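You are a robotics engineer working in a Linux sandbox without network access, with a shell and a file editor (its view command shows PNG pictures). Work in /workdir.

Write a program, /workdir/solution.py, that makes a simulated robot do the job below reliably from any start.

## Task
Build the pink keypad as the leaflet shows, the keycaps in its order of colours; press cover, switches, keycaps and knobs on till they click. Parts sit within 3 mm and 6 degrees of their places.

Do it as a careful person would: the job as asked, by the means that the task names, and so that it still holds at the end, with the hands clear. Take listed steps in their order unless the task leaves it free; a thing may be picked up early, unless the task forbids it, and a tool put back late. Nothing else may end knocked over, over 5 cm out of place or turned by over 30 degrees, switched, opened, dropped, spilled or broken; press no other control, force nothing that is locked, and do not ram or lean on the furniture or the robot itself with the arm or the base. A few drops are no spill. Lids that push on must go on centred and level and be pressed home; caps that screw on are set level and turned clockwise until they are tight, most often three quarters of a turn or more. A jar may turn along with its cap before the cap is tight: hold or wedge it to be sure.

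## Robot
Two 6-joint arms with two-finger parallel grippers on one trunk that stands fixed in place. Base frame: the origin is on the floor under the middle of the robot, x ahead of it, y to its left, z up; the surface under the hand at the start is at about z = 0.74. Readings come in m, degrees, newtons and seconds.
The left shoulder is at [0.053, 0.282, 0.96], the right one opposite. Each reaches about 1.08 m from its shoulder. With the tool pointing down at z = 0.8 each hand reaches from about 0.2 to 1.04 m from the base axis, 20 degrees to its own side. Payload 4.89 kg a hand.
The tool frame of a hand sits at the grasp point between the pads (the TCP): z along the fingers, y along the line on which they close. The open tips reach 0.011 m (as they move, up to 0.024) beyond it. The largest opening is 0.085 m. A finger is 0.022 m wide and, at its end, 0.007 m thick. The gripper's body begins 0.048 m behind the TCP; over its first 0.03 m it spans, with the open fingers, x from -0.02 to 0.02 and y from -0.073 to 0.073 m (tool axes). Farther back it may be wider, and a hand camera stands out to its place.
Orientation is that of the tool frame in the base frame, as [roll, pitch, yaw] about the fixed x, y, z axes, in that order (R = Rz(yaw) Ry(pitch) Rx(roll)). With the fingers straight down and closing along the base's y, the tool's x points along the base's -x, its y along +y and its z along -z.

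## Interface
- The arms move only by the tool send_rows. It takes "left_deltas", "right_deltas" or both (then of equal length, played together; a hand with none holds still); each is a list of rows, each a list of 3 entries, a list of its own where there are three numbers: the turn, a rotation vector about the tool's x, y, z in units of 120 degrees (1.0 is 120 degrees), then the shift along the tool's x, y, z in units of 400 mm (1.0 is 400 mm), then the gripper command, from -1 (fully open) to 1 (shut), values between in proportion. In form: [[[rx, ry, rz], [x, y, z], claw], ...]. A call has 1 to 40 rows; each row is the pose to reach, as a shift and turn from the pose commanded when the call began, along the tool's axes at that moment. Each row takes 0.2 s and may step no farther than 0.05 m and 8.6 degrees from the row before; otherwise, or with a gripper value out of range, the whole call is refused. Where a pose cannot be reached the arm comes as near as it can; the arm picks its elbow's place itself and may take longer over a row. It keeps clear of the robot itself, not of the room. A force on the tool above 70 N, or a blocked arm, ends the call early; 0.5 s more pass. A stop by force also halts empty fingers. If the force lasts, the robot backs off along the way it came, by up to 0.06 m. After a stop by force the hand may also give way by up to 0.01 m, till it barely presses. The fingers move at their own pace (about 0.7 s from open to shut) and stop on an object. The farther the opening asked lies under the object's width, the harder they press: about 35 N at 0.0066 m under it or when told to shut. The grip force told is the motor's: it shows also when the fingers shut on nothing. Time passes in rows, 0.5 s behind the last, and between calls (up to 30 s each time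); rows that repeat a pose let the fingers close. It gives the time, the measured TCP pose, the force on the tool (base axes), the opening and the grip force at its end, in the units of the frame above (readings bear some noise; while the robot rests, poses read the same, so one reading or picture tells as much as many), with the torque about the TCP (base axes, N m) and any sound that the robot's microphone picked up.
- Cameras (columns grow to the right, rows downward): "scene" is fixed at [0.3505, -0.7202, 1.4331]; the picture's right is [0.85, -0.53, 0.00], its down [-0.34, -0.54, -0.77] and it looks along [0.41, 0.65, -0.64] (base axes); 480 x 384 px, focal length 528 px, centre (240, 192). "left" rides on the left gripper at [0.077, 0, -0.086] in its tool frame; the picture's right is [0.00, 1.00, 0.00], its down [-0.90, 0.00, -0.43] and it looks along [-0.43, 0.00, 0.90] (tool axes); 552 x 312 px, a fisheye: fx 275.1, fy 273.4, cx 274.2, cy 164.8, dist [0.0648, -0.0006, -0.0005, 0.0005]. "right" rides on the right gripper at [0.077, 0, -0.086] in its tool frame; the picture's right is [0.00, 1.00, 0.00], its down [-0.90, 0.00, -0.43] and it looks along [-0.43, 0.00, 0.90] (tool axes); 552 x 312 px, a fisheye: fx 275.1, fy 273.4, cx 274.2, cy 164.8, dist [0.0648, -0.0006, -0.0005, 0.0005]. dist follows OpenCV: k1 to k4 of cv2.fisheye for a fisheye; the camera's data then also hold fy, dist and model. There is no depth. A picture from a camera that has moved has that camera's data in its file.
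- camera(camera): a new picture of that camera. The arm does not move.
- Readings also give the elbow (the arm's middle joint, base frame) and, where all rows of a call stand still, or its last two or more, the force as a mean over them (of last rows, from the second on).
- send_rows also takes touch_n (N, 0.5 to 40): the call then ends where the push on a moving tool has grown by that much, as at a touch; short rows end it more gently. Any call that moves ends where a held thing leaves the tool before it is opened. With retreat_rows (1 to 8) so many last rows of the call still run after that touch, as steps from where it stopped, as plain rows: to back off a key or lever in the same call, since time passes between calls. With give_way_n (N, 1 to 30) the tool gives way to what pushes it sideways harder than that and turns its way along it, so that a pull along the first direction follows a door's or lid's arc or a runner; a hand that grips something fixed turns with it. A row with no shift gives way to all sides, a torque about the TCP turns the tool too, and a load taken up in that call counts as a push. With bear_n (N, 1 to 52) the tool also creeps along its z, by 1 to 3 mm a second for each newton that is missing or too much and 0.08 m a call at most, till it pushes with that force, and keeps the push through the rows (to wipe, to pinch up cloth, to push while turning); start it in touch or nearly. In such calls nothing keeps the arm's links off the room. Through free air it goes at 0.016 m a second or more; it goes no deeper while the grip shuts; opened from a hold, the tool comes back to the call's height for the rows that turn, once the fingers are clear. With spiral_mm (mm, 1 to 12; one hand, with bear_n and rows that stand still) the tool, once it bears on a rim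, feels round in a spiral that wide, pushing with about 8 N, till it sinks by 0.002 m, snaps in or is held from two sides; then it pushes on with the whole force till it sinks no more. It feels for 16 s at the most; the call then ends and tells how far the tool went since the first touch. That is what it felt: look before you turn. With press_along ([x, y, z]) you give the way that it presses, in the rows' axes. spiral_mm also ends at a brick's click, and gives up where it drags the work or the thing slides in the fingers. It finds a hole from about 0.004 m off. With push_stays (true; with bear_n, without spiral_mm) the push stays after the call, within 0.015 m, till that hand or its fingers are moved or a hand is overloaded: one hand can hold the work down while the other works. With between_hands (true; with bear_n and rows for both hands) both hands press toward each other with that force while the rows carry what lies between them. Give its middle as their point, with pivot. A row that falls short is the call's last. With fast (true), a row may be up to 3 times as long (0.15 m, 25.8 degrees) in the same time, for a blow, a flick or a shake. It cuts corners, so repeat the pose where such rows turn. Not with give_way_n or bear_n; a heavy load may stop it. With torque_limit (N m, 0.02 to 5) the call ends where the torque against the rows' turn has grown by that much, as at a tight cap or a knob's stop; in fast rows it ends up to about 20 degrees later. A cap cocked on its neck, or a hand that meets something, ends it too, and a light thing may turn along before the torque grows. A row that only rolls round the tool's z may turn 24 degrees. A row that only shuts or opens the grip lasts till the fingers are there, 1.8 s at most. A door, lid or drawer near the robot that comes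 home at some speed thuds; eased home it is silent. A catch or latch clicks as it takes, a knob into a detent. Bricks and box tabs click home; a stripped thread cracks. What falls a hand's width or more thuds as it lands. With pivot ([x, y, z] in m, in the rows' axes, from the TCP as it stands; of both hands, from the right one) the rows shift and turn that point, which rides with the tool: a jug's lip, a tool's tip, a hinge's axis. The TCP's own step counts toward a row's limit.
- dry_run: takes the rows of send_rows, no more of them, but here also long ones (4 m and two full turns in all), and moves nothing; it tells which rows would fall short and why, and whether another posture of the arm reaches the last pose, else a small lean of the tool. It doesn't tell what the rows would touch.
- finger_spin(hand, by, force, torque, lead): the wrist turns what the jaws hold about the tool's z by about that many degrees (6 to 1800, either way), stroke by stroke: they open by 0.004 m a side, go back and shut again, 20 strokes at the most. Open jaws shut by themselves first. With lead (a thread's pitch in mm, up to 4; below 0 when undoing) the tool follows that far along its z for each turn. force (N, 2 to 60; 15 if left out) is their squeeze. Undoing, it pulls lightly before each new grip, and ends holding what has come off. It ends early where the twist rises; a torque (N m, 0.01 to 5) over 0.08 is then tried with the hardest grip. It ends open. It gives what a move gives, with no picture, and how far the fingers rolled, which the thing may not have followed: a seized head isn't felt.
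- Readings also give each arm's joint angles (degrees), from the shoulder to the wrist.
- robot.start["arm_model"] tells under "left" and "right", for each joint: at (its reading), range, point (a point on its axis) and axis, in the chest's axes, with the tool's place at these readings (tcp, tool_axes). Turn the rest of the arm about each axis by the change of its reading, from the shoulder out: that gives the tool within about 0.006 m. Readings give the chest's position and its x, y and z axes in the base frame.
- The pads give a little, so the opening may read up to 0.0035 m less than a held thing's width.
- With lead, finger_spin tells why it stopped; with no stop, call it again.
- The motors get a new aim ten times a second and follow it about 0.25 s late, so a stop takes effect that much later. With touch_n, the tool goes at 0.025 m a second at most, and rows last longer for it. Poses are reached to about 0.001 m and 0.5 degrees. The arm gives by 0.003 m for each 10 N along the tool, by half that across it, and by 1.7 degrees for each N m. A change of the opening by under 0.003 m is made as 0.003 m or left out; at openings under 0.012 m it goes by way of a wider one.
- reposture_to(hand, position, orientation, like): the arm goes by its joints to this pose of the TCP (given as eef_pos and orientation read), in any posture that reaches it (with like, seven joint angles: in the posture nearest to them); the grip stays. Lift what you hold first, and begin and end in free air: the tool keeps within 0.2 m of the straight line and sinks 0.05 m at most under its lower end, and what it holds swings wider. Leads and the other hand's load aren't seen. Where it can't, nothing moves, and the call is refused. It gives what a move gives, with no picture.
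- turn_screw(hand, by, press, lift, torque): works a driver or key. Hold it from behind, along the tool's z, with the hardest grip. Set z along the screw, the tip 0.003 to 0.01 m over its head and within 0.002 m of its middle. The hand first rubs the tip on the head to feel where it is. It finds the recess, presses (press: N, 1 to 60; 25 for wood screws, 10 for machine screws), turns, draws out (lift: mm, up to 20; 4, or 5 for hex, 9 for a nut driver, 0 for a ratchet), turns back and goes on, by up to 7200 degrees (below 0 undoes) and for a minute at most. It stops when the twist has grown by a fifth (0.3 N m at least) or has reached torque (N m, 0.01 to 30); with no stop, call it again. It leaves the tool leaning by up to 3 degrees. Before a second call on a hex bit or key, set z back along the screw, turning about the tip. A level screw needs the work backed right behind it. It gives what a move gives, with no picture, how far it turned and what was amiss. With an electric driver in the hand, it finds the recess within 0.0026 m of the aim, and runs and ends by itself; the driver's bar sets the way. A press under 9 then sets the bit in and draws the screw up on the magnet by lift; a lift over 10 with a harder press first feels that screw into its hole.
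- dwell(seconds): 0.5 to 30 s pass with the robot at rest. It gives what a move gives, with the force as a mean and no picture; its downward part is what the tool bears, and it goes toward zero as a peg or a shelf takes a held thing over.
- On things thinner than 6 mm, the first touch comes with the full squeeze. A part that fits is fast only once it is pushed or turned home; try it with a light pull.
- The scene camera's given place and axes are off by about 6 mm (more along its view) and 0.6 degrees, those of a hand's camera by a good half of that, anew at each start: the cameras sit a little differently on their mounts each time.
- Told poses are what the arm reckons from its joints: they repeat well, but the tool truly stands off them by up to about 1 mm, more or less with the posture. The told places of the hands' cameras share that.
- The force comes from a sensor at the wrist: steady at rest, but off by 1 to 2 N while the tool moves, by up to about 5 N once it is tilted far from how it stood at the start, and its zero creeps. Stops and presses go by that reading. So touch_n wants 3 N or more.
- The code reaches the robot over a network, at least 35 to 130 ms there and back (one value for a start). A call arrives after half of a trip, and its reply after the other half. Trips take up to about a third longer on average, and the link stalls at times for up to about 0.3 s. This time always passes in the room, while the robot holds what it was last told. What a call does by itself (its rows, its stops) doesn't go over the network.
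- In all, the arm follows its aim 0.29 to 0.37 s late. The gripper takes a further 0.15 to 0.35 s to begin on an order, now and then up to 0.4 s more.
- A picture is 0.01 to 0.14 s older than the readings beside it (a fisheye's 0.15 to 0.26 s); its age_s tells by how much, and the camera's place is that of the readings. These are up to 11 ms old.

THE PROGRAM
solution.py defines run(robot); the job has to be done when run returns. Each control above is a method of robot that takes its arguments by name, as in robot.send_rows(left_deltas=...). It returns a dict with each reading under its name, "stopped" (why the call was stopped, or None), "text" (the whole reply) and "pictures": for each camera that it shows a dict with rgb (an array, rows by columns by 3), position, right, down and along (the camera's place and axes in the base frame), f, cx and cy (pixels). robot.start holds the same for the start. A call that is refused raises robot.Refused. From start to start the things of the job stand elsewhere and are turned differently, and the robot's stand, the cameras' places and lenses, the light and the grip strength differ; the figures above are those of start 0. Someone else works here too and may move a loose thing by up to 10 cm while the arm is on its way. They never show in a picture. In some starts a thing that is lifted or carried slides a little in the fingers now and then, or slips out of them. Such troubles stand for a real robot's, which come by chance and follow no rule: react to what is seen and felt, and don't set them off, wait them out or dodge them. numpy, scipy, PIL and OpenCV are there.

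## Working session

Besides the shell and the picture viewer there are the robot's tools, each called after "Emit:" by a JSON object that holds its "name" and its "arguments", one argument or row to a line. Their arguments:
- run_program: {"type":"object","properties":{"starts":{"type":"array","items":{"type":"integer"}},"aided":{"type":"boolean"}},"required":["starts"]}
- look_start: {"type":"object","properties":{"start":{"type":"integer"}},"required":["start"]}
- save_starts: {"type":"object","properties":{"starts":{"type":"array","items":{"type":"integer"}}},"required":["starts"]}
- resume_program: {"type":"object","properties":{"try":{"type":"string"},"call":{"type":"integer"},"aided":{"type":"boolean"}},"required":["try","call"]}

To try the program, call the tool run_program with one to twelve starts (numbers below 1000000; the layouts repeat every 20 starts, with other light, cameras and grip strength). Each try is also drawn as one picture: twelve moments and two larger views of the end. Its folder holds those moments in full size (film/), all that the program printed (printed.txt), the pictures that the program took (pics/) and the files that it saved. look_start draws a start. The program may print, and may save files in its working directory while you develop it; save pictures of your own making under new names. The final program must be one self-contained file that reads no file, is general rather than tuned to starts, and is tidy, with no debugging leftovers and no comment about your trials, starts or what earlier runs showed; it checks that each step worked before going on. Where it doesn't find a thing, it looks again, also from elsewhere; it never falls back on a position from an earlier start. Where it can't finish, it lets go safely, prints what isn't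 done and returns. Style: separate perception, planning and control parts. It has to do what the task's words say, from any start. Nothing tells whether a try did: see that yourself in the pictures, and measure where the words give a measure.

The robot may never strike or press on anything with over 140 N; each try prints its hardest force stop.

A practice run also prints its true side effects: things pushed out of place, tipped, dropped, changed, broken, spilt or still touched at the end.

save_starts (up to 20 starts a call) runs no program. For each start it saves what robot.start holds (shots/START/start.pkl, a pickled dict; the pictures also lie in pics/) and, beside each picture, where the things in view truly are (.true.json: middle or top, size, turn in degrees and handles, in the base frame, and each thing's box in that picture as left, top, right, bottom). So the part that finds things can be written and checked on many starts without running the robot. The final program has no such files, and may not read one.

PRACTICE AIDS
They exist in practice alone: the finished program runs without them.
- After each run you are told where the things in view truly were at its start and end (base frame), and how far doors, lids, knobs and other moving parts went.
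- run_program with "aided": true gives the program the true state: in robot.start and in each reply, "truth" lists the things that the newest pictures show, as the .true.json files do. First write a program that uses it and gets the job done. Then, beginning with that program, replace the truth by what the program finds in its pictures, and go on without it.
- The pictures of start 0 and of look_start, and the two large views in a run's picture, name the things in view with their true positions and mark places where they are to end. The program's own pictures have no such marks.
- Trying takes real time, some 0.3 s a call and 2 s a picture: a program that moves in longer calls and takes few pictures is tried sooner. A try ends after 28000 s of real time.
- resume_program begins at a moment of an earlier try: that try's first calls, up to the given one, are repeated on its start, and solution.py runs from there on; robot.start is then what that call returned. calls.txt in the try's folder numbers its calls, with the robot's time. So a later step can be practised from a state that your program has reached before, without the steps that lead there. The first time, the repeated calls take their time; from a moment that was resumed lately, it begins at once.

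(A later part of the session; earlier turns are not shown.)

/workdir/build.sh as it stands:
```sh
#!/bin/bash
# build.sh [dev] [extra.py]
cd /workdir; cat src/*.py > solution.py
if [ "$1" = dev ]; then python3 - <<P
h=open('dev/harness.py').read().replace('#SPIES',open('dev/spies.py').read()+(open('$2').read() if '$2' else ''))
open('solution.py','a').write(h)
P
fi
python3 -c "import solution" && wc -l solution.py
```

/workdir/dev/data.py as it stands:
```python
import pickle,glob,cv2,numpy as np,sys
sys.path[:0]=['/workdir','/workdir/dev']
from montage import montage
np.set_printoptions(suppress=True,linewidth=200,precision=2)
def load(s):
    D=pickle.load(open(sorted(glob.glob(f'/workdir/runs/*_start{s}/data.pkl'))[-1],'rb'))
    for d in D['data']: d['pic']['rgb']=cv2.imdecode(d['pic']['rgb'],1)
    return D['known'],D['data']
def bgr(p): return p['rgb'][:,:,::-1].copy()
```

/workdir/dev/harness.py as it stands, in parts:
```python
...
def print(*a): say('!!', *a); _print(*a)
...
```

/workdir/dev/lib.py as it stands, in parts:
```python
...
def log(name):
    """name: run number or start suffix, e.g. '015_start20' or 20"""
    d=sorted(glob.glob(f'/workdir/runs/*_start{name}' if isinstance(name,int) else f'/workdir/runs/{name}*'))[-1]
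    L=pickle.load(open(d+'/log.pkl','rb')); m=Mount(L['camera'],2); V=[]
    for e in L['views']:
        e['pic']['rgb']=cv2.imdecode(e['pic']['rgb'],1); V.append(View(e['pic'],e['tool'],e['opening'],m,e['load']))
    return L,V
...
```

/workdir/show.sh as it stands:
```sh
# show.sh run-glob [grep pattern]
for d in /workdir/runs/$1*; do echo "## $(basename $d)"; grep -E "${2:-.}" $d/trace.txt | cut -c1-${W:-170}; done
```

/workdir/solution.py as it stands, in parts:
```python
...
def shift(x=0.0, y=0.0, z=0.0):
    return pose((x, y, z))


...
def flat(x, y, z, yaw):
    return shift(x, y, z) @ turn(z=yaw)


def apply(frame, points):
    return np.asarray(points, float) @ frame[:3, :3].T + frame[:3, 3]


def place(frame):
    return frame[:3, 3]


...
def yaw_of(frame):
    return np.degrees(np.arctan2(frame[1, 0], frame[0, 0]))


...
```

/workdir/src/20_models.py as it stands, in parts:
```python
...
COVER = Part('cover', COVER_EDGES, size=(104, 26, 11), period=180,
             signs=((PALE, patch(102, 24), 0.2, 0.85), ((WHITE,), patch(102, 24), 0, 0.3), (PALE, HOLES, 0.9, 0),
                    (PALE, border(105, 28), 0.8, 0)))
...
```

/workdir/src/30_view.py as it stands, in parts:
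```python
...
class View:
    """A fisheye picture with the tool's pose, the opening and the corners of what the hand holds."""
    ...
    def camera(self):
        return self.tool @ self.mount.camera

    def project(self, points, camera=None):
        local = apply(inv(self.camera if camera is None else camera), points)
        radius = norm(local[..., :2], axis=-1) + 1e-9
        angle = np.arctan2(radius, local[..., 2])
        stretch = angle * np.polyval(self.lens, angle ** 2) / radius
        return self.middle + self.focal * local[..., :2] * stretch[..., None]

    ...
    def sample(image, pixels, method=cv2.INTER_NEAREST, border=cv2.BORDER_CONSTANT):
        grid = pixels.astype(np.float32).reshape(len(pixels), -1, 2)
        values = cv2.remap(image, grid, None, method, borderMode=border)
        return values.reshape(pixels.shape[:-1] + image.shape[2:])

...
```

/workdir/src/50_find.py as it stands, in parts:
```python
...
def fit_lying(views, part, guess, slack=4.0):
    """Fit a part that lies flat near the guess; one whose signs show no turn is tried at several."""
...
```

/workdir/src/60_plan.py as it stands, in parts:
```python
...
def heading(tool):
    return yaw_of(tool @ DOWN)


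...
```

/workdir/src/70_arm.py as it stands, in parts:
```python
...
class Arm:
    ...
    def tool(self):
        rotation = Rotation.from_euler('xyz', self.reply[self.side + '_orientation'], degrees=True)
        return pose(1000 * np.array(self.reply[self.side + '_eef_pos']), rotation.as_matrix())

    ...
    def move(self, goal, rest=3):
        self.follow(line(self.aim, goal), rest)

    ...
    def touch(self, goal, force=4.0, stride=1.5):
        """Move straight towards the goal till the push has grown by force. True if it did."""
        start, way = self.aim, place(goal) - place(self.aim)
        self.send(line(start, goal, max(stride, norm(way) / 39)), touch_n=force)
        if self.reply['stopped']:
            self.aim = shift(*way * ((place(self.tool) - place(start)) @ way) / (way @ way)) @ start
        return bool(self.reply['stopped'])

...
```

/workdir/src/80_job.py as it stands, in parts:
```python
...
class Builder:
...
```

```bash
cd /workdir; cat src/50_find.py src/55_leaflet.py; cat dev/harness.py dev/spies.py dev/resume_t.py
```

```text
# ---------------------------------------------------------------------------------------------
# Perception: finding things
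# ---------------------------------------------------------------------------------------------

WORK_AREA = ((240, 1120), (-560, 480))
WEAKEST_SIGHTING = 0.2


@cache
def kernel_of(region, reach, cell, yaw):
    steps = np.arange(-int(reach / cell), int(reach / cell) + 1) * cell
    local = apply(turn(z=-yaw), grid(steps, steps, 0))
    kernel = region(local[..., 0], local[..., 1]).astype(np.float32)
    return kernel / kernel.sum()


def sightings(view, part, table):
    """Where the view seems to show the part lying on the table: (score, pose), best first."""
    cell = 4.0 if part.long else 2.0 if part.period == 180 else 1.5
    points = grid(*(np.arange(low, high, 10) for low, high in WORK_AREA), table + part.face)
    shown = points[view.chart(points) != UNSEEN]
    if not len(shown):
        return []
    xs, ys = (np.arange(low - 10, high + 10, cell) for low, high in zip(shown.min(0)[:2], shown.max(0)))
    points = grid(xs, ys, table + part.face)
    labels = view.chart(points)
    masks = [np.isin(labels, sign[0]).astype(np.float32) for sign in part.signs]
    reach = max(19, np.hypot(part.size[0] + 8, part.size[1] + 8))
    best, best_yaw = np.zeros(labels.shape, np.float32), np.zeros(labels.shape)
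    for yaw in np.arange(0, 180, 5 if part.long else 12) if part.period == 180 else (0,):
        score = np.ones_like(best)
        for mask, (_, region, against, towards) in zip(masks, part.signs):
            share = cv2.filter2D(mask, -1, kernel_of(region, reach, cell, yaw), borderType=cv2.BORDER_CONSTANT)
            score *= ((share - against) / (towards - against)).clip(0, 1)
            if score.max() < WEAKEST_SIGHTING:
                break
        score = cv2.GaussianBlur(score, (0, 0), 0.6)
        best_yaw[score > best] = yaw
        best = np.maximum(best, score)
    sight = points - place(view.camera)
    best *= (-sight[..., 2] / norm(sight, axis=-1)) ** 0.2
    found = []
    while best.max() > WEAKEST_SIGHTING and len(found) < 12:
        i, j = np.unravel_index(best.argmax(), best.shape)
        found.append((float(best[i, j]), flat(xs[i], ys[j], table, best_yaw[i, j])))
        cv2.circle(best, (int(j), int(i)), int((part.size[0] + 6) / cell), 0, -1)
    return found


def candidates(views, part, table):
    """The sightings of all views, merged: (score, pose), best first."""
    seen = sorted((s for view in views for s in sightings(view, part, table)), key=lambda s: -s[0])
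    merged = []
    for score, where in seen:
        if all(apart(where, other) > part.size[0] + 6 for _, other in merged):
            merged.append((score, where))
    return merged


def fit_lying(views, part, guess, slack=4.0):
    """Fit a part that lies flat near the guess; one whose signs show no turn is tried at several."""
    swing = {0: 0, 90: 12, 180: 4 if part.long else 10}[part.period]
    fits = [fit_edges(views, part.edges, guess @ turn(z=yaw), (slack, slack, 0, 0, 0, swing),
                      (9, 9, 0.5, 0.2, 0.2, 20 if swing else 0.01))
            for yaw in ((0, 22.5, 45, 67.5) if part.period == 90 else (0,))]
    return max(fits, key=lambda fit: fit.quality)


def fit_resting(views, part, guess):
    """Fit a long part that may lie flat or rest on other things."""
    fits = []
    for roll, pitch in ((0, 0), (0, 5), (0, -5), (10, 0), (-10, 0), (22, 0), (-22, 0)):
        rise = np.sin(np.radians([abs(pitch), abs(roll)])) @ part.size[:2]
        fits.append(fit_edges(views, part.edges, guess @ shift(z=rise + 2) @ turn(roll, pitch),
                              (8, 8, 8, 7, 4, 4), (20, 20, 20, 20, 20, 20)))
        if fits[-1].quality > 0.9:
            break
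    return max(fits, key=lambda fit: fit.quality)


def mark_contrast(views, frame, mark):
    """How much brighter the mark's points are than their like after a half turn of the frame."""
    means = []
    for points in (apply(frame, mark), apply(frame @ turn(z=180), mark)):
        pixels = [view.project(points) for view in views]
        seen = np.concatenate([view.sample(view.tones, where)[view.sample(view.clear(), where) > 0, 2]
                               for view, where in zip(views, pixels)])
        means.append(seen.mean() if len(seen) else 0.0)
    return means[0] - means[1]


def first_estimate(views, part, guess):
    """The pose of a part that the survey's views show near the guess."""
    if part is not BOARD:
        return fit_lying(views, part, guess, 6).pose
    fit = fit_resting(views, part, guess)
    turned = mark_contrast(views, fit.pose, SOCKET) < 0
    return refit(views, part, fit.pose @ turn(z=180 * turned)).pose


def refit(views, part, guess):
    """Fit a part whose pose is known to a few millimetres; only a long one may have left the level."""
    if part.long:
        return fit_edges(views, part.edges, guess, (4, 4, 3, 3, 1.5, 2), (9, 9, 3, 3, 3, 9))
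    swing = 4 if part.period else 0
    return fit_edges(views, part.edges, guess, (3, 3, 0, 0, 0, swing), (9, 9, 0.2, 0.2, 0.2, 5 * swing + 0.01))


def close_estimate(view, part, guess, table):
    """The pose of the part in a view from close above the guess, or None."""
    if part.long:
        fit = refit([view], part, guess)
        return fit.pose if fit.quality > 0.5 else None
    near = [where for _, where in sightings(view, part, table) if apart(where, guess) < 15]
    if not near:
        return None
    fit = fit_lying([view], part, near[0])
    rival = {KNOB: KEYCAPS['white'], KEYCAPS['white']: KNOB}.get(part)
    if fit.quality < 0.4 or rival and fit_lying([view], rival, near[0]).quality > fit.quality:
        return None
    return flat(*place(fit.pose), yaw_of(fit.pose))


def fit_held(view, part, held):
    """Fit the part in the fingers; the pose is in the tool's frame."""
    spread, doubt = (((3, 3, 3, 3, 3, 3), (3, 3, 3, 3, 3, 3)) if part.long
                     else ((3, 1, 0, 0, 0, 0), (3, 0.5, 0.1, 0.1, 0.1, 0.1)))
    fit = fit_edges([view], part.edges, view.tool @ held, spread, doubt, held=True)
    return replace(fit, pose=inv(view.tool) @ fit.pose)


def calibrate(views, part, guess):
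    """Find the camera's place on the tool from views of one part, and return the part's pose.
    None if the views disagree."""
    mount, where = views[0].mount, guess

    def misses(x, pairs):
        camera, frame = CAMERA_DRAWN @ twist(x[:6]), guess @ twist(x[6:])
        return [view.project(apply(frame, fit.points), view.tool @ camera) - pixels for view, fit, pixels in pairs]

    x = np.zeros(12)
    for slack in (11, 4, 2):
        fits = [fit_edges([view], part.edges, where, slack * np.array([1, 1, 0.7, 0, 0, 0.4]), (9, 9, 9, 1, 1, 9))
                for view in views]
        pairs = [(view, fit, view.project(apply(fit.pose, fit.points)))
                 for view, fit in zip(views, fits) if fit.quality > 0.4 and len(fit.points) > 40]
        if len(pairs) < 4:
            return None
        x = least_squares(lambda x: np.r_[np.vstack(misses(x, pairs)).ravel(), x[:6] / (4, 4, 4, 0.5, 0.5, 0.5)],
                          x, loss='cauchy', f_scale=slack / 3).x
        mount.camera, where = CAMERA_DRAWN @ twist(x[:6]), guess @ twist(x[6:])
    agreeing = sum(np.median(norm(miss, axis=1)) < 1.5 for miss in misses(x, pairs))
    if agreeing < 0.75 * len(views):
        mount.camera = CAMERA_DRAWN.copy()
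        return None
    mount.doubt = 2
    return where



# ---------------------------------------------------------------------------------------------
# Perception: the leaflet
# ---------------------------------------------------------------------------------------------

def colour_dots(view):
    """The small, strongly coloured spots on paper: their pixels and their colours."""
    vivid = (norm(view.tones[..., :2], axis=2) > 0.3) & (view.clear() > 0)
    paper = cv2.blur((view.labels == WHITE).astype(np.float32), (41, 41)) > 0.2
    pixels, colours = [], []
    for colour in COLOURS[1:]:
        mask = (vivid & paper & (view.labels == LABEL_OF[colour])).astype(np.uint8)
        _, _, stats, middles = cv2.connectedComponentsWithStats(cv2.erode(mask, np.ones((2, 2), np.uint8)))
        dots = middles[1:][(stats[1:, 4] >= 5) & (stats[1:, 2:4].max(1) < 25)] - 0.5
        pixels += list(dots)
        colours += [colour] * len(dots)
    return np.array(pixels), colours


def keycap_rows(view):
    """Every way to read a row of dots as six keycaps: the colours, the first one's pixel, the pitch."""
    pixels, colours = colour_dots(view)
    for first, last in itertools.permutations(pixels, 2):
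        for before, gaps in ((0, 5), (0, 4), (1, 4)):
            pitch = (last - first) / gaps
            slots = first + (np.arange(6)[:, None] - before) * pitch
            distances = norm(slots[:, None] - pixels, axis=2)
            row = tuple(colours[d.argmin()] if d.min() < 0.3 * norm(pitch) else 'white' for d in distances)
            if 6 < norm(pitch) < 30 and len(set(row)) == 6:
                yield row, slots[0], pitch


def read_order(views):
    """The keycaps' colours from the end with the black tab on; None if the views leave it in doubt."""
    votes = Counter()
    for view in views:
        light = (view.smooth.max(2) + 1) * view.clear()
        for row, first, pitch in keycap_rows(view):
            spots = grid(-0.93 + np.array([-1.3, -0.2, 0.2, 1.3]), np.linspace(0.8, 1.5, 8), 0)[..., :2]
            seen = view.sample(light, first + spots @ [pitch, pitch[::-1] * [-1, 1]])
            if seen.all():
                votes[row] += max(0, 0.7 - (seen[1:3].max(0) / seen[[0, 3]].min(0)).min())
    (row, best), (_, second) = (votes.most_common(2) + [(None, 0)] * 2)[:2]
    return row if best > 0.25 + 3 * second else None


class Terrain:
    """How much room there is on the table, and where the leaflets stand, which lean back from their feet."""
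    CELL = 5
    SLOPE = 2.3

    def __init__(self, views, table):
        self.table = table
        xs, self.ys = (np.arange(low, high, self.CELL) for low, high in WORK_AREA)
        self.points = grid(xs, self.ys, table)
        bare = np.any([view.chart(self.points, slant=68) == TABLE for view in views], axis=0)
        _, regions = cv2.connectedComponents(np.uint8(bare), connectivity=4)
        bare = regions == np.bincount(regions[bare]).argmax()
        block = np.ones((150 // self.CELL + 1, 70 // self.CELL + 1), np.uint8)
        standing = (cv2.morphologyEx(np.uint8(~bare), cv2.MORPH_OPEN, block) > 0) & (bare.cumsum(0) > 20)
        standing[-1] = True
        self.feet = xs[standing.argmax(0)]
        self.free = bare
        for view in views:
            self.note(view)

    def note(self, view):
        self.free &= view.chart(self.points, slant=42) <= TABLE

    @property
    def room(self):
        return self.CELL * cv2.distanceTransform(np.uint8(self.free), cv2.DIST_L2, 5)

    def foot(self, y, width):
        """The nearest x at which something tall stands within width of these y."""
        return np.interp(y, self.ys, minimum_filter1d(self.feet, 2 * width // self.CELL + 1))

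    def intrusion(self, points):
        """How far these points reach into the room that is left to the leaflets."""
        x, y, z = np.reshape(points, (-1, 3)).T
        depth = x + 12 - self.foot(y, 12) - (z - self.table) / self.SLOPE
        return max(0.0, (depth * (z < self.table + 300)).max())


def taken(views, points):
    """For each point, whether none of the views looks through it onto the bare table."""
    points = np.reshape(points, (1, -1, 3))
    return ~np.any([view.chart(points, slant=75) == TABLE for view in views], axis=0)[0]


# ======== practice harness ========
import pickle, sys, time, traceback
np.set_printoptions(suppress=True, linewidth=200, precision=2)
LOG = dict(views=[], events=[]); B = [None]; T0 = time.time(); LAST_TRUTH = [[]]
def _t(): return B[0].arm.reply['time'] if B[0] else 0
OUT = open('trace.txt', 'w'); _print = print
def say(*a): _print(f'[{_t():.0f} c{NCALL[0]} v{len(LOG["views"])-1}]', *a, file=OUT, flush=True)
def print(*a): say('!!', *a); _print(*a)
NCALL = [0]
def _look(self):
    r = self.robot.camera(camera=self.side); NCALL[0] += 1
    picture = r['pictures'][self.side]; LAST_TRUTH[0] = r.get('truth') or []
    f = sys._getframe(1); names = []
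    while f and f.f_code.co_name != 'run': names.append(f.f_code.co_name); f = f.f_back
    b = B[0]
    LOG['views'].append(dict(pic={**picture, 'rgb': cv2.imencode('.png', picture['rgb'])[1]}, tool=self.tool, opening=self.opening, load=self.load,
        tag='/'.join(n for n in names if n in ('survey','calibrate','find_keypad','read_leaflet','approach','grasp','line_up','install','look_from','inspect','verify')),
        done=len(b.done), keypad=b.keypad, held=b.held, truth=r.get('truth'), time=_t()))
    return View(picture, self.tool, self.opening, self.mount, self.load)
Arm.look = _look
_send = Arm.send
def _send2(self, poses, **o):
    NCALL[0] += 1
    try: _send(self, poses, **o)
    finally:
        extra = [l[:110] for l in self.reply['text'].split('\n') if not l.startswith(('left', 'right', 'chest', 'time')) and 'by as much as was asked' not in l and 'stops so far' not in l]
        err = place(inv(poses[-1]) @ self.tool)
        LOG['events'].append((_t(), sys._getframe(1).f_code.co_name, sys._getframe(2).f_code.co_name, err, self.tool, self.opening, self.reply[self.side + '_ft_force'], o))
        if o or extra or norm(err) > 3: say('   send', o, 'z %.1f' % self.tool[2, 3], 'err', err, 'F', self.reply[self.side + '_ft_force'], 'w %.1f' % self.opening, 'stop' if self.reply['stopped'] else '', *extra)
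Arm.send = _send2
def rel(a, b):
    d = inv(a) @ b; return np.r_[place(d), rotation_vector(d)]
def spy(name, show, owner=None):
    f = getattr(owner, name) if owner else globals()[name]
    def g(*a, **k):
        r = f(*a, **k)
        try: text = show(r, *a, **k)
        except Exception as e: text = 'spy error %r' % e
        if text is not None: say(name, text)
        return r
    setattr(owner, name, g) if owner else globals().__setitem__(name, g)
def true_near(p, name=''):
    T = [t for t in LAST_TRUTH[0] if name.split()[-1] in t['name']]
    if not T: return ''
    t = min(T, key=lambda t: norm(np.array(t['centre'][:2]) * 1e3 - p[:2, 3]))
    return f"true d{np.array(t['centre'][:2]) * 1e3 - p[:2, 3]} foot {t['foot_top_z'][0]} tilt {t['tilt']}"
_init = Builder.__init__
def _init2(self, robot): _init(self, robot); B[0] = self
Builder.__init__ = _init2
#SPIES
_run = run
def run(robot):
    try: _run(robot)
    except Exception: print(traceback.format_exc())
    finally:
        LOG['camera'] = B[0].arm.mount.camera; LOG['table'] = B[0].table
        pickle.dump(LOG, open('log.pkl', 'wb')); print('END done', len(B[0].done), 'real %.0f' % (time.time() - T0))
spy('calibrate', lambda r, v, p, g: f'{len(v)} views cam {rel(CAMERA_DRAWN, v[0].mount.camera)} ' + ('FAIL' if r is None else f'z {r[2,3]:.2f} tilt {tilt_of(r):.2f}'))
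spy('read_order', lambda r, v: r)
spy('find_keypad', lambda r, b: f'{place(b.keypad)} {yaw_of(b.keypad):.2f} {true_near(b.keypad @ shift(y=-2.5), "case")}', Builder)
spy('close_estimate', lambda r, v, p, g, t: p.name + (' NONE at %s' % place(g) if r is None else f' {place(r)} yaw {yaw_of(r):.1f} tilt {tilt_of(r):.1f} moved {apart(r, g):.1f} {true_near(r, p.name)}'))
spy('refit', lambda r, v, p, g: f'q {r.quality:.2f} d {rel(v[0].tool, r.pose)[:3] - rel(v[0].tool, g)[:3]} r {rel(g, r.pose)[3:]}' if len(v) == 1 else None)
spy('best_grip', lambda r, *a: f'yaw {heading(r[0]):.0f} lean {r[1]} strain {strain(r[0], a[3]):.0f}' if len(a[2]) == 1 else None)
spy('in_fingers', lambda r, s, seen: f'{place(seen)} w {B[0].arm.opening:.1f}')
spy('fit_held', lambda r, v, p, h: f'q {r.quality:.2f} n {len(r.points)} d {rel(h, r.pose)}')
_mk = Builder.measure_keypad
def _mk2(self, views):
    old = self.keypad; r = _mk(self, views)
    f = fit_edges(views[-1:], keypad_after(self.done).edges, self.keypad, (1, 1, 0, 0, 0, .5), (9, 9, .01, .05, .05, 9))
    say('measure_keypad', r, rel(old, self.keypad)[[0, 1, 2, 5]], f'last view q {f.quality:.2f} n {len(f.points)}', rel(self.keypad, f.pose)[[0, 1, 5]]); return r
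Builder.measure_keypad = _mk2
spy('settle', lambda r, a, g: f'{rel(g, a.tool)}', Arm)
spy('touch', lambda r, a, g, *k, **kw: None if B[0].held is None or a.load is None else f'foot {(a.tool @ B[0].held)[2,3] - B[0].keypad[2,3] - B[0].steps[len(B[0].done)].seat[2,3]:.2f} over seat', Arm)
spy('install', lambda r, b, s: f'=== {s.part.name} {s.seat[0,3]:.0f} done', Builder)
def _build(self):
    L = pickle.load(open('/workdir/runs/RUN/log.pkl', 'rb')); arm = self.arm
    arm.mount.camera, arm.mount.doubt = L['camera'], 2
    self.table = L['table']; arm.set_opening(arm.opening)
    def mk(e):
        return View({**e['pic'], 'rgb': cv2.imdecode(e['pic']['rgb'], 1)}, e['tool'], e['opening'], arm.mount, e['load'])
    past = [e for e in L['views'] if e['time'] <= arm.reply['time'] + .2]
    self.views = [mk(e) for e in past if 'survey' in e['tag']][-9:]; self.surveys = 1
    self.terrain = Terrain(self.views, self.table)
    self.keypad = [e for e in L['views'] if e['time'] > arm.reply['time']][0]['keypad']
    self.steps = steps_for(COLOURS); self.done = self.steps[:FIRST]
    for step in self.steps[FIRST:LAST]: self.carry_out(step)
Builder.build = _build
```

```bash
cd /workdir/runs; ls; for r in 008* 009*; do echo "## $r"; ls $r; grep -n -i -E "cap|key|snap" $r/printed.txt | cut -c1-260 | tail -30; done
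```

```text
002_start0
003_start0
004_start0
005_start0
006_start0
007_start0
008_start0
009_start0
010_start0
011_start20
011_start21
012_start22
012_start23
012_start24
012_start25
012_start26
012_start27
012_start28
012_start29
012_start30
013_start31
013_start32
013_start33
013_start34
013_start35
013_start36
013_start37
013_start38
013_start39
014_start24
015_start20
016_start20
017_start20
018_start20
## 008_start0
calls.txt
film
film.png
pics
printed.txt
shots.pkl
solution.py
8:cover 103.6 [ 707.2 -100.7  774.7] [0.1 0.  0.1] F [-5.4, 0.0, 21.9] T [0.04, 0.19, 0.01] w 0.0521 34.8 | ['heard: snap']
16:   truth [('keypad case', [0.705, -0.101, 0.75], -88.0, 0, [0.74, 0.76]), ('keypad cover', [0.707, -0.101, 0.758], -88.0, 0, [0.752, 0.763])]
23:sw 130.8 [705.5 -46.7 787.9] [ 0.2  0.  -0.2] F [-2.4, -1.7, 7.4] T [0.0, -0.04, 0.01] w 0.0144 34.4 | ['heard: snap']
32:   truth [('keypad cover', [0.707, -0.101, 0.758], -88.0, 0, [0.752, 0.763]), ('key switch', [0.705, -0.046, 0.766], -88.0, 0, [0.758, 0.774]), ('key switch', [0.706, 0.045, 0.748], 89.0, 0, [0.74, 0.755]), ('key switch', [0.672, 0.063, 0.748], -24.0, 0, [0
34:cap lifted 151.3 [ 505.4 -113.2  806.7] [0.  0.1 0. ] F [-0.3, -0.2, -0.1] T [0.02, -0.06, 0.0] w 0.0181 34.2 | []
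36:cap down 161.9 [705.4 -45.7 797.9] [ 0.  -0.1  0. ] F [0.0, -0.5, 1.1] T [0.1, 0.0, 0.0] w 0.0181 34.9 | ["stopped in row 5 (right hand): touch's line, as far along as the tool got"]
39:   truth [('white keycap', [0.706, -0.047, 0.776], 178.0, 0, [0.771, 0.781])]
## 009_start0
calls.txt
film
film.png
pics
printed.txt
shots.pkl
solution.py
1:cap 162.9 [705.7 -45.8 797.7] [ 0.  -0.1  0. ] F [-0.7, -0.8, 4.5] T [0.07, -0.01, 0.0] w 0.0181 34.8 | []
2:cap 163.8 [705.8 -45.7 797.7] [ 0.  -0.1  0. ] F [-1.5, -1.3, 6.6] T [0.1, 0.03, 0.0] w 0.0181 35.2 | []
3:cap 164.8 [705.9 -45.5 797.6] [ 0.  -0.1  0. ] F [-1.8, -1.2, 8.7] T [0.06, 0.04, 0.01] w 0.0181 34.8 | []
4:cap 165.7 [705.5 -45.2 796.7] [ 0.  -0.2  0. ] F [-2.5, 0.4, 10.6] T [0.06, -0.01, 0.01] w 0.0181 34.9 | ['heard: snap']
7:   truth [('key switch', [0.705, -0.046, 0.766], -88.0, 0, [0.758, 0.774]), ('white keycap', [0.705, -0.046, 0.775], 178.0, 0, [0.77, 0.78]), ('key switch', [0.706, 0.045, 0.748], 89.0, 0, [0.74, 0.755]), ('key switch', [0.672, 0.063, 0.748], -24.0, 0, [0.74
18:knob 204.6 [704.6 -17.6 794.8] [ 0.2 -0.3 -0.1] F [-3.0, 0.2, 15.6] T [-0.02, 0.04, 0.01] w 0.0199 34.6 | ['heard: snap']
```

```bash
cd /workdir; ls dev; W=230 ./show.sh 018 . | head -60
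```

```text
base.py
base2.py
c1.py
cal.pkl
cal0.pkl
cal2.pkl
col.py
data.py
e1.py
e2.py
e3.py
e4.py
e5.py
e6.py
e7.py
e8.py
e9.py
ed.py
g1.py
g2.py
g3.py
g4.py
g5.py
g6.py
geo.py
harness.py
k1.py
k2.py
lib.py
resume.py
resume_t.py
spies.py
t.py
t1.py
t2.py
t3.py
t4.py
t5.py
t6.py
t7.py
t8.py
x1.py
## 018_start20
[434 c0 v-1] !! [703.7 -47.4 807.4] 91.7
[440 c3 v-1]    send {'touch_n': 4.0} z 797.0 err [ 0.08 -0.01 -4.6 ] F [-0.6, 0.8, 0.6] w 18.1 stop
[440 c3 v-1] !! 0 0 [703.7 -47.5 797. ] False [([0.704, -0.047, 0.775], -92.0)]
[447 c7 v-1]    send {'touch_n': 4.0} z 797.1 err [ 0.15  0.21 -4.7 ] F [-0.8, 0.4, 1.3] w 18.1 stop
[447 c7 v-1] !! 0 6 [703.5 -47.6 797.1] False [([0.704, -0.047, 0.775], -87.0)]
[455 c11 v-1]    send {'touch_n': 4.0} z 796.9 err [ 0.18 -0.02 -4.5 ] F [-0.5, 0.4, 0.5] w 18.1 stop
[455 c11 v-1] !! 0 -6 [703.7 -47.6 796.9] False [([0.703, -0.047, 0.775], -98.0)]
[463 c15 v-1]    send {'touch_n': 4.0} z 796.9 err [ 0.24  0.16 -4.5 ] F [-0.2, 0.6, 0.3] w 18.1 stop
[463 c15 v-1] !! 0 14 [703.6 -47.7 796.9] False [([0.703, -0.047, 0.775], -79.0)]
[470 c19 v-1]    send {'touch_n': 4.0} z 799.5 err [-0.26 -0.57 -7.1 ] F [-0.5, -0.2, -0.8] w 18.1 stop
[470 c19 v-1] !! 0 -14 [704.3 -47.3 799.5] False [([0.704, -0.047, 0.778], -107.0)]
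[478 c23 v-1]    send {'touch_n': 4.0} z 797.1 err [ 0.12  0.16 -4.7 ] F [-0.8, 0.3, 1.0] w 18.1 stop
[478 c23 v-1] !! 0 24 [703.6 -47.6 797.1] False [([0.703, -0.047, 0.775], -69.0)]
[487 c27 v-1]    send {'touch_n': 4.0} z 797.3 err [ 0.17 -0.3  -4.9 ] F [-1.1, 0.2, 0.7] w 18.1 stop
[487 c27 v-1] !! 0 -24 [703.9 -47.7 797.3] False [([0.704, -0.047, 0.775], -116.0)]
[496 c31 v-1]    send {'touch_n': 4.0} z 797.0 err [ 0.3  -0.37 -4.6 ] F [-0.5, 0.6, 0.5] w 18.1 stop
[496 c31 v-1] !! 0 -90 [703.4 -47.8 797. ] False [([0.704, -0.048, 0.775], 177.0)]
[506 c35 v-1]    send {'touch_n': 4.0} z 797.0 err [ 0.32  0.12 -4.6 ] F [-0.1, 0.6, 0.3] w 18.1 stop
[506 c35 v-1] !! 0 -180 [703.8 -47.1 797. ] False [([0.704, -0.047, 0.775], 88.0)]
[518 c40 v-1]    send {'touch_n': 4.0} z 797.0 err [ 0.09 -0.25 -4.6 ] F [-0.5, 0.5, 0.2] w 18.1 stop
[518 c40 v-1] !! 1 0 [704.6 -69.5 797. ] False [([0.704, -0.069, 0.775], -93.0)]
[526 c44 v-1]    send {'touch_n': 4.0} z 797.0 err [ 0.2  -0.09 -4.6 ] F [-0.8, 0.8, 0.7] w 18.1 stop
[526 c44 v-1] !! 2 0 [705.1 -91.6 797. ] False [([0.705, -0.091, 0.775], -93.0)]
[535 c48 v-1]    send {'touch_n': 4.0} z 797.1 err [ 0.05  0.02 -4.7 ] F [-0.4, 0.7, 0.0] w 18.1 stop
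[535 c48 v-1] !! 1 -90 [704.3 -69.4 797.1] False [([0.704, -0.069, 0.775], 177.0)]
[536 c49 v-1] !! END done 0 real 94
```

```bash
cd /workdir; cat > dev/x1.py <<'E'
def _exp(self):
    L = pickle.load(open('/workdir/runs/016_start20/log.pkl', 'rb')); arm = self.arm
    arm.claw = 1.0; self.keypad = L['views'][7]['keypad']; h = arm.tool; print(place(h), heading(h))
    for k, dx, dy, f in [(5,0,0,0),(4,0,0,0),(3,0,0,0),(0,-.5,0,0),(0,0,.5,0),(0,0,-.5,0),(0,.4,.4,0),(0,0,0,28),(5,0,0,28)]:
        d = self.keypad[:3, 0] * 22 * k + (dx, dy, 0)
        t = shift(*d) @ h
        arm.move(shift(z=8) @ t); arm.move(t); arm.touch(shift(z=-15) @ t)
        z = arm.tool[2, 3]
        if f or z > 797.5 and z < 798.6: arm.touch(shift(z=-18) @ arm.aim, f or 15)
        T = [x for x in arm.robot.camera(camera='right')['truth'] if 'white' in x['name']]
        print(k, dx, dy, f, z, place(arm.tool), arm.clicked, [(x['centre'], x['yaw'], x['tilt']) for x in T])
        if arm.clicked: break
        arm.move(t)
Builder.build = _exp
Builder.finish = lambda s: None
E
./build.sh dev dev/x1.py
```

```text
1324 solution.py
```

Emit:
{"name": "resume_program", "arguments": {
  "try": "016_start20",
  "call": 272,
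  "aided": true
}}

```text
start 20: the program ran to its end; ended at 442 s after 5 calls; force stops 0; side effects: kp key0 is still touched; picture: runs/019_start20/film.png
truly, at the start (base frame, m): keypad case middle [0.704, -0.101, 0.75], turned -88.0 degrees; keypad battery middle [0.728, -0.279, 0.745], turned -3.0 degrees; keypad board middle [0.531, 0.033, 0.75], turned -145.0 degrees; keypad cover middle [0.62, -0.1, 0.746], turned -90.0 degrees; key switch middle [0.655, 0.107, 0.748], turned 141.0 degrees; white keycap middle [0.505, -0.113, 0.745], turned 86.0 degrees; key switch middle [0.706, 0.045, 0.748], turned 89.0 degrees; yellow keycap middle [0.547, -0.111, 0.745], turned 161.0 degrees; key switch middle [0.672, 0.063, 0.748], turned -24.0 degrees; teal keycap middle [0.931, -0.373, 0.745], turned -1.0 degrees; key switch middle [0.829, 0.213, 0.748], turned -95.0 degrees; purple keycap middle [0.682, -0.336, 0.745], turned 155.0 degrees; key switch middle [0.768, -0.027, 0.748], turned -71.0 degrees; red keycap middle [0.555, -0.066, 0.745], turned 157.0 degrees; key switch middle [0.752, 0.071, 0.748], turned -104.0 degrees; green keycap middle [0.779, -0.212, 0.745], turned 73.0 degrees
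truly, at the end (base frame, m): keypad case middle [0.703, -0.102, 0.75], turned -88.0 degrees; keypad board middle [0.705, -0.103, 0.767], turned -88.0 degrees; keypad cover middle [0.705, -0.102, 0.758], turned 92.0 degrees; key switch middle [0.704, -0.047, 0.766], turned 2.0 degrees; white keycap middle [0.707, -0.157, 0.775], turned -92.0 degrees; key switch middle [0.706, -0.113, 0.766], turned -88.0 degrees; yellow keycap middle [0.547, -0.111, 0.745], turned 161.0 degrees; key switch middle [0.705, -0.091, 0.766], turned 2.0 degrees; teal keycap middle [0.931, -0.373, 0.745], turned -1.0 degrees; key switch middle [0.706, -0.135, 0.766], turned -88.0 degrees; purple keycap middle [0.682, -0.336, 0.745], turned 155.0 degrees; key switch middle [0.704, -0.069, 0.766], turned -88.0 degrees; red keycap middle [0.555, -0.066, 0.745], turned 157.0 degrees; key switch middle [0.707, -0.157, 0.766], turned -88.0 degrees; green keycap middle [0.779, -0.212, 0.745], turned 73.0 degrees; silver knob middle [0.547, -0.226, 0.748], turned -34.0 degrees
[703.7 -47.4 807.4] 91.7
5 0 0 0 798.2 [ 707.5 -157.8  796.9] True [([0.707, -0.157, 0.775], -92.0, 1)]
END done 0 real 7
```

```bash
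cd /workdir/dev; cat lib.py | head -60; cat > y1.py <<'E'
from lib import *
L,V=log('015')
for i,e in enumerate(L['views'][:45]): print(i,e['tag'],e['done'],end=' | ')
E
python3 y1.py
```

```text
import glob,types,sys
sys.path[:0]=['/workdir/dev','/workdir']
def source(): return ''.join(open(f).read() for f in sorted(glob.glob('/workdir/src/*.py')))
exec(compile(source(),'solution','exec'))
from data import load,bgr,montage,pickle
def told_tool(pic):
    R=np.array([pic['right'],pic['down'],pic['along']]).T; U,_,V=np.linalg.svd(R)
    return pose(np.array(pic['position'])*1e3,U@V)@inv(CAMERA_DRAWN)
def mkview(d,mount,mode='told'):
    t=told_tool(d['pic']); e=pose(d['pose'][0]*1e3,d['pose'][1])
    return View(d['pic'],{'told':t,'eef':e,'mix':pose(place(e),t[:3,:3])}[mode],d['w']*1e3,mount)
def mount_of(s):
    C=pickle.load(open('/workdir/dev/cal.pkl','rb'))[s].copy(); C[:3,3]*=1e3
    return Mount(CAMERA_DRAWN@C,2)
def overlay(v,edges,frame,sc=2,held=False,crop=None):
    im=cv2.resize(v.rgb[:,:,::-1],None,fx=sc,fy=sc,interpolation=cv2.INTER_CUBIC)
    P,px,n=visible_edges(v,edges,frame,v.clear(not held))
    for u in px: cv2.circle(im,tuple(np.round(((u+.5)*sc-.5)*8).astype(int)),7,(0,0,255),-1,cv2.LINE_AA,3)
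    if crop: im=cv2.getRectSubPix(im,(crop[0]*sc,crop[1]*sc),tuple(map(float,v.project(place(frame)+[0,0,8])*sc)))
    return im
PAL=np.array([(0,0,0),(90,130,80),(255,255,255),(70,70,70),(60,60,255),(200,0,150),(160,40,0),(220,220,0),(0,255,0),(0,230,255),(0,110,190)],np.uint8)
def log(name):
    """name: run number or start suffix, e.g. '015_start20' or 20"""
    d=sorted(glob.glob(f'/workdir/runs/*_start{name}' if isinstance(name,int) else f'/workdir/runs/{name}*'))[-1]
    L=pickle.load(open(d+'/log.pkl','rb')); m=Mount(L['camera'],2); V=[]
    for e in L['views']:
        e['pic']['rgb']=cv2.imdecode(e['pic']['rgb'],1); V.append(View(e['pic'],e['tool'],e['opening'],m,e['load']))
    return L,V
def rel(a,b):
    d=inv(a)@b; return np.r_[place(d),rotation_vector(d)]
def zoom(v,p,sc=4,n=64,g=.7):
    return cv2.getRectSubPix(cv2.resize((255*(v.rgb[:,:,::-1]/255)**g).astype(np.uint8),None,fx=sc,fy=sc,interpolation=cv2.INTER_CUBIC),(n*sc,n*sc),tuple(map(float,v.project(np.array(p,float))*sc)))
0 survey 0 | 1 survey 0 | 2 survey 0 | 3 survey 0 | 4 survey 0 | 5 survey 0 | 6 survey 0 | 7 survey 0 | 8 survey 0 | 9 look_from/calibrate 0 | 10 look_from/calibrate 0 | 11 look_from/calibrate 0 | 12 look_from/calibrate 0 | 13 look_from/calibrate 0 | 14 look_from/calibrate 0 | 15 look_from/calibrate 0 | 16 look_from/calibrate 0 | 17 look_from/find_keypad 0 | 18 look_from/find_keypad 0 | 19 look_from/read_leaflet 0 | 20 look_from/approach 0 | 21 approach 0 | 22 grasp 0 | 23 look_from/line_up/install 0 | 24 line_up/install 0 | 25 look_from/approach 1 | 26 approach 1 | 27 grasp 1 | 28 look_from/line_up/install 1 | 29 line_up/install 1 | 30 look_from/approach 2 | 31 approach 2 | 32 grasp 2 | 33 look_from/line_up/install 2 | 34 look_from/line_up/install 2 | 35 line_up/install 2 | 36 look_from/approach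 3 | 37 approach 3 | 38 grasp 3 | 39 look_from/line_up/install 3 | 40 line_up/install 3 | 41 look_from/approach 4 | 42 approach 4 | 43 grasp 4 | 44 look_from/line_up/install 4 | 
```

```bash
cd /workdir/dev; cat > y1.py <<'E'
from lib import *
L,V=log('015')
g=lambda v,s=2:cv2.resize((255*(v.rgb[:,:,::-1]/255)**.8).astype(np.uint8),None,fx=s,fy=s,interpolation=cv2.INTER_CUBIC)
a=np.vstack([g(V[13])[60:560],g(V[19],2)[:560]])
cv2.imwrite('../viz/a.png',a)
E
rm -f ../viz/a.png; python3 y1.py
```

```text
(no output)
```

View /workdir/viz/a.png

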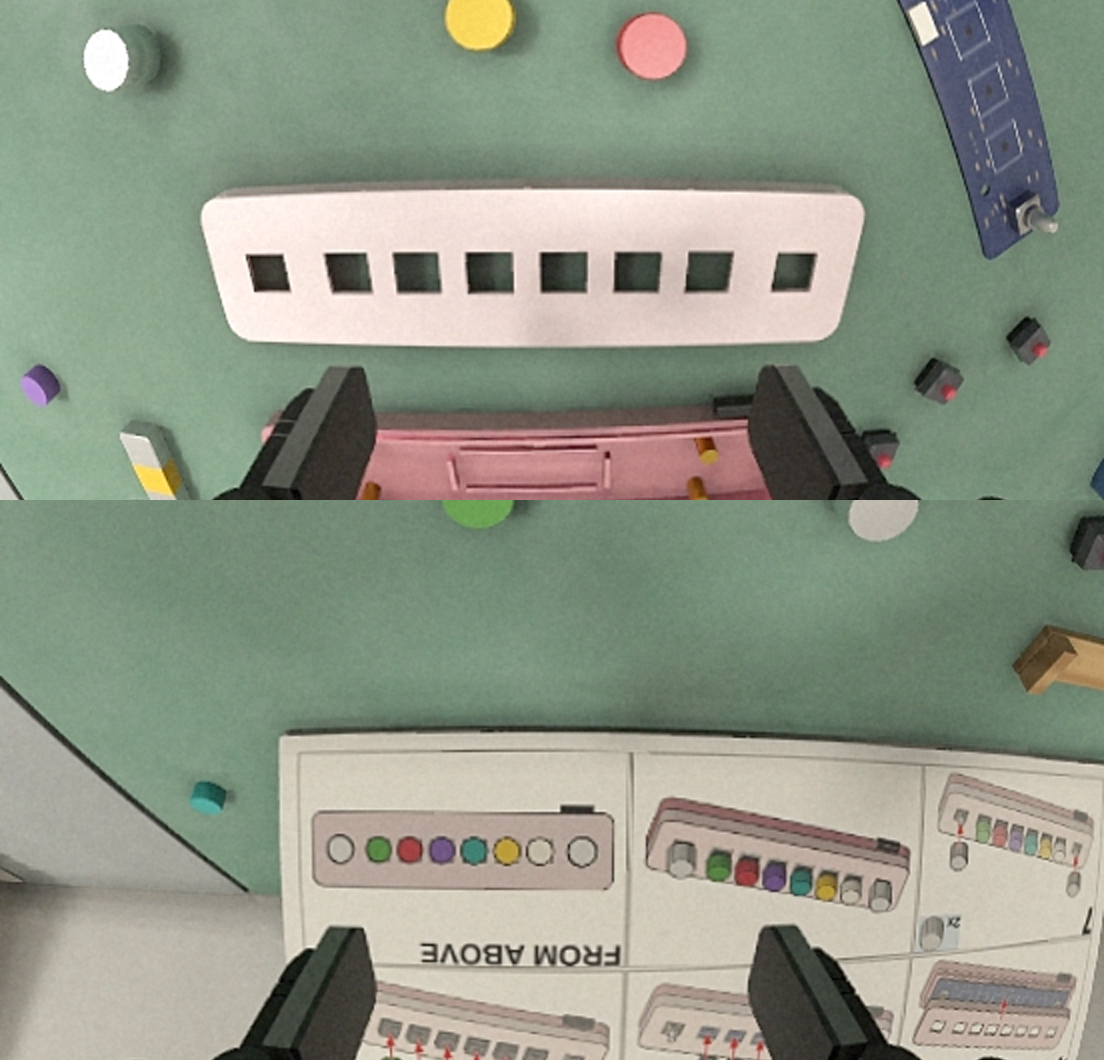

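```bash
cd /workdir/dev; cat > y1.py <<'E'
from lib import *
L,V=log('015')
c=fit_lying(V[9:17],COVER,flat(620,-100,740.2,-90),4).pose
print(place(c),yaw_of(c))
def wall(v,side,sc=5):
    xs=np.arange(-110,110,1/sc); zs=np.arange(15,-4,-1/sc)
    P=np.stack(np.broadcast_arrays(xs[None,:],side*26.0,zs[:,None]),-1)
    return View.sample(v.rgb,v.project(apply(c,P)),cv2.INTER_CUBIC)[:,:,::-1]
rows=[]
for i in list(range(0,19))+[30,31]:
    v=V[i]; l=place(inv(c)@v.camera)
    if abs(l[1])>50 and abs(l[0])<120 and norm(l)<330:
        w=np.ascontiguousarray(wall(v,np.sign(l[1]))); w=(255*(w/255)**.7).astype(np.uint8)
        cv2.putText(w,f'{i} {l.round()}',(5,15),0,.45,(0,0,255)); rows.append(w)
cv2.imwrite('../viz/a.png',np.vstack(rows))
E
rm -f ../viz/a.png; python3 y1.py; ls ../viz ../shots | head -80
```

```text
[620.   -99.99 740.23] -90.31003004914878
../shots:
0
1
10
11
12
13
14
15
16
17
18
19
2
3
4
5
6
7
8
9

../viz:
a.png
b.png
c.png
m0.png
m1.png
s0.png
```

View /workdir/viz/a.png

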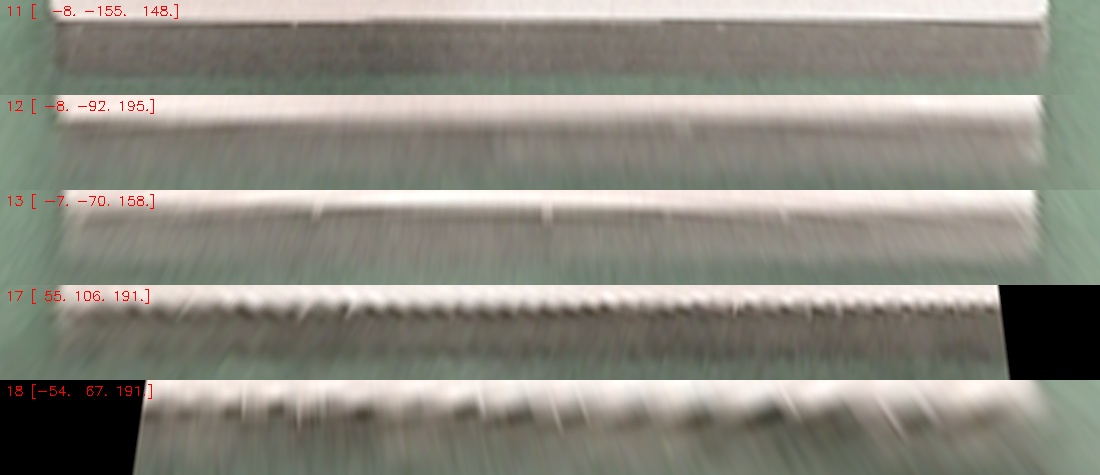

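```bash
cd /workdir; ls shots/0 shots/0/pics; python3 - <<'E'
import json,glob
for s in range(20):
    T={}
    for f in glob.glob(f'shots/{s}/pics/*.true.json'):
        d=json.load(open(f)); d=d if isinstance(d,list) else d.get('things',d)
        for t in d: T[t['name']]=t
    g=lambda n:(T[n]['yaw'],T[n]['centre'][:2]) if n in T else None
    print(s,g('keypad case'),g('keypad cover'),g('keypad board'),g('keypad battery'))
print(T['keypad cover'])
E
cat > dev/x1.py <<'E'
def _exp(self):
    L = pickle.load(open('/workdir/runs/016_start20/log.pkl', 'rb')); arm = self.arm
    arm.claw = 1.0; self.keypad = L['views'][7]['keypad']; h = arm.tool; print(place(h), heading(h))
    for k, dx, dy, f in [(4,0,0,0),(3,0,0,0),(0,-.5,0,0),(0,0,.5,0),(0,0,-.5,0),(0,.4,.4,0),(0,0,0,28)]:
        d = self.keypad[:3, 0] * 22 * k + (dx, dy, 0)
        t = shift(*d) @ h
        arm.move(shift(z=8) @ t); arm.move(t); arm.touch(shift(z=-15) @ t)
        z = arm.tool[2, 3]
        if f or z > 797.5 and z < 798.6: arm.touch(shift(z=-18) @ arm.aim, f or 15)
        T = [x for x in arm.robot.camera(camera='right')['truth'] if 'white' in x['name']]
        print(k, dx, dy, f, z, place(arm.tool), arm.clicked, [(x['centre'], x['yaw'], x['tilt']) for x in T])
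        if arm.clicked: break
        arm.move(t)
Builder.build = _exp
Builder.finish = lambda s: None
E
./build.sh dev dev/x1.py
```

```text
shots/0:
pics
start.pkl

shots/0/pics:
000_left.json
000_left.png
000_left.true.json
000_right.json
000_right.png
000_right.true.json
000_scene.json
000_scene.png
000_scene.true.json
0 (-88.0, [0.704, -0.101]) (-90.0, [0.62, -0.1]) (-145.0, [0.531, 0.033]) (-3.0, [0.728, -0.279])
1 (-91.0, [0.661, -0.071]) (-91.0, [0.587, -0.079]) (-111.0, [0.468, -0.046]) (129.0, [0.409, -0.23])
2 (-94.0, [0.692, -0.067]) (79.0, [0.492, 0.006]) (-167.0, [0.492, 0.187]) (0.0, [0.786, -0.266])
3 (-86.0, [0.752, -0.121]) (-90.0, [0.671, -0.079]) (-19.0, [0.722, 0.099]) (-160.0, [0.94, -0.377])
4 (89.0, [0.759, -0.054]) (-8.0, [0.554, -0.062]) (-179.0, [0.67, 0.166]) (-108.0, [0.746, -0.206])
5 (-92.0, [0.593, -0.134]) (-105.0, [0.409, -0.153]) (179.0, [0.446, 0.09]) (27.0, [0.675, -0.344])
6 (91.0, [0.685, -0.091]) (124.0, [0.493, 0.172]) (-58.0, [0.751, 0.131]) (-14.0, [0.785, -0.262])
7 (-86.0, [0.609, -0.129]) (-89.0, [0.526, -0.172]) (18.0, [0.455, 0.017]) (40.0, [0.716, -0.167])
8 (88.0, [0.647, -0.01]) (59.0, [0.491, -0.165]) (-170.0, [0.672, 0.18]) (-8.0, [0.694, -0.161])
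9 (-88.0, [0.784, -0.144]) (-88.0, [0.67, -0.149]) (-88.0, [0.558, 0.001]) (-144.0, [0.854, -0.396])
10 (-96.0, [0.661, -0.001]) (-96.0, [0.569, -0.06]) (-175.0, [0.475, 0.144]) (-32.0, [0.686, -0.29])
11 (-87.0, [0.601, 0.005]) (-93.0, [0.517, 0.004]) (-148.0, [0.436, 0.02]) (5.0, [0.66, -0.158])
12 (-86.0, [0.716, -0.18]) (-89.0, [0.619, -0.178]) (72.0, [0.609, -0.15]) (61.0, [0.824, -0.194])
13 (90.0, [0.651, -0.122]) (-92.0, [0.562, -0.108]) (-174.0, [0.553, 0.137]) (-96.0, [0.605, -0.391])
14 (-90.0, [0.597, -0.106]) (93.0, [0.512, -0.144]) (119.0, [0.71, 0.128]) (33.0, [0.608, -0.309])
15 (-93.0, [0.673, 0.029]) (-86.0, [0.579, -0.034]) (-153.0, [0.59, 0.225]) (-33.0, [0.785, -0.255])
16 (-90.0, [0.613, -0.15]) (39.0, [0.446, -0.162]) (-135.0, [0.433, -0.066]) (-9.0, [0.538, -0.295])
17 (-94.0, [0.601, -0.035]) (14.0, [0.468, -0.248]) (100.0, [0.404, 0.202]) (-140.0, [0.7, -0.255])
18 (-92.0, [0.605, -0.101]) (-85.0, [0.523, -0.131]) (48.0, [0.642, 0.118]) (-3.0, [0.64, -0.292])
19 (-94.0, [0.648, -0.05]) (84.0, [0.517, -0.035]) (-12.0, [0.606, 0.152]) (58.0, [0.728, -0.16])
{'name': 'keypad cover', 'centre': [0.517, -0.035, 0.746], 'size': [0.208, 0.052, 0.011], 'yaw': 84.0, 'tilt': 0, 'foot_top_z': [0.74, 0.751], 'box': [77, 57, 219, 120]}
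1324 solution.py
```

Emit:
{"name": "resume_program", "arguments": {
  "try": "016_start20",
  "call": 272,
  "aided": true
}}

```text
start 20: the program ran to its end; ended at 488 s after 36 calls; force stops 0; side effects: kp key0 is still touched; picture: runs/020_start20/film.png
truly, at the start (base frame, m): keypad case middle [0.704, -0.101, 0.75], turned -88.0 degrees; keypad battery middle [0.728, -0.279, 0.745], turned -3.0 degrees; keypad board middle [0.531, 0.033, 0.75], turned -145.0 degrees; keypad cover middle [0.62, -0.1, 0.746], turned -90.0 degrees; key switch middle [0.655, 0.107, 0.748], turned 141.0 degrees; white keycap middle [0.505, -0.113, 0.745], turned 86.0 degrees; key switch middle [0.706, 0.045, 0.748], turned 89.0 degrees; yellow keycap middle [0.547, -0.111, 0.745], turned 161.0 degrees; key switch middle [0.672, 0.063, 0.748], turned -24.0 degrees; teal keycap middle [0.931, -0.373, 0.745], turned -1.0 degrees; key switch middle [0.829, 0.213, 0.748], turned -95.0 degrees; purple keycap middle [0.682, -0.336, 0.745], turned 155.0 degrees; key switch middle [0.768, -0.027, 0.748], turned -71.0 degrees; red keycap middle [0.555, -0.066, 0.745], turned 157.0 degrees; key switch middle [0.752, 0.071, 0.748], turned -104.0 degrees; green keycap middle [0.779, -0.212, 0.745], turned 73.0 degrees
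truly, at the end (base frame, m): keypad case middle [0.703, -0.102, 0.75], turned -88.0 degrees; keypad board middle [0.705, -0.103, 0.766], turned -88.0 degrees; keypad cover middle [0.705, -0.102, 0.758], turned 92.0 degrees; key switch middle [0.704, -0.047, 0.766], turned 2.0 degrees; white keycap middle [0.704, -0.047, 0.785], turned -93.0 degrees; key switch middle [0.706, -0.113, 0.766], turned -88.0 degrees; yellow keycap middle [0.547, -0.111, 0.745], turned 161.0 degrees; key switch middle [0.705, -0.091, 0.766], turned 2.0 degrees; teal keycap middle [0.931, -0.373, 0.745], turned -1.0 degrees; key switch middle [0.706, -0.135, 0.766], turned -88.0 degrees; purple keycap middle [0.682, -0.336, 0.745], turned 155.0 degrees; key switch middle [0.704, -0.069, 0.766], turned -88.0 degrees; red keycap middle [0.555, -0.066, 0.745], turned 157.0 degrees; key switch middle [0.707, -0.157, 0.766], turned -88.0 degrees; green keycap middle [0.779, -0.212, 0.745], turned 73.0 degrees; silver knob middle [0.547, -0.226, 0.748], turned -34.0 degrees
[703.7 -47.4 807.4] 91.7
4 0 0 0 796.8 [ 706.4 -135.6  796.8] False [([0.706, -0.135, 0.775], -92.0, 1)]
3 0 0 0 797.2 [ 705.8 -113.5  797.2] False [([0.706, -0.113, 0.775], -92.0, 1)]
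0 -0.5 0 0 797.0 [703.9 -47.8 797. ] False [([0.703, -0.047, 0.775], -92.0, 1)]
0 0 0.5 0 799.4 [703.6 -47.3 799.4] False [([0.703, -0.047, 0.778], -92.0, 1)]
0 0 -0.5 0 797.2 [703.8 -47.7 797.2] False [([0.703, -0.047, 0.775], -93.0, 1)]
0 0.4 0.4 0 800.5 [704.6 -46.9 800.5] False [([0.705, -0.047, 0.779], -93.0, 1)]
0 0 0 28 797.0 [704.1 -47.3 796.9] False [([0.704, -0.047, 0.775], -93.0, 1)]
END done 0 real 46
```

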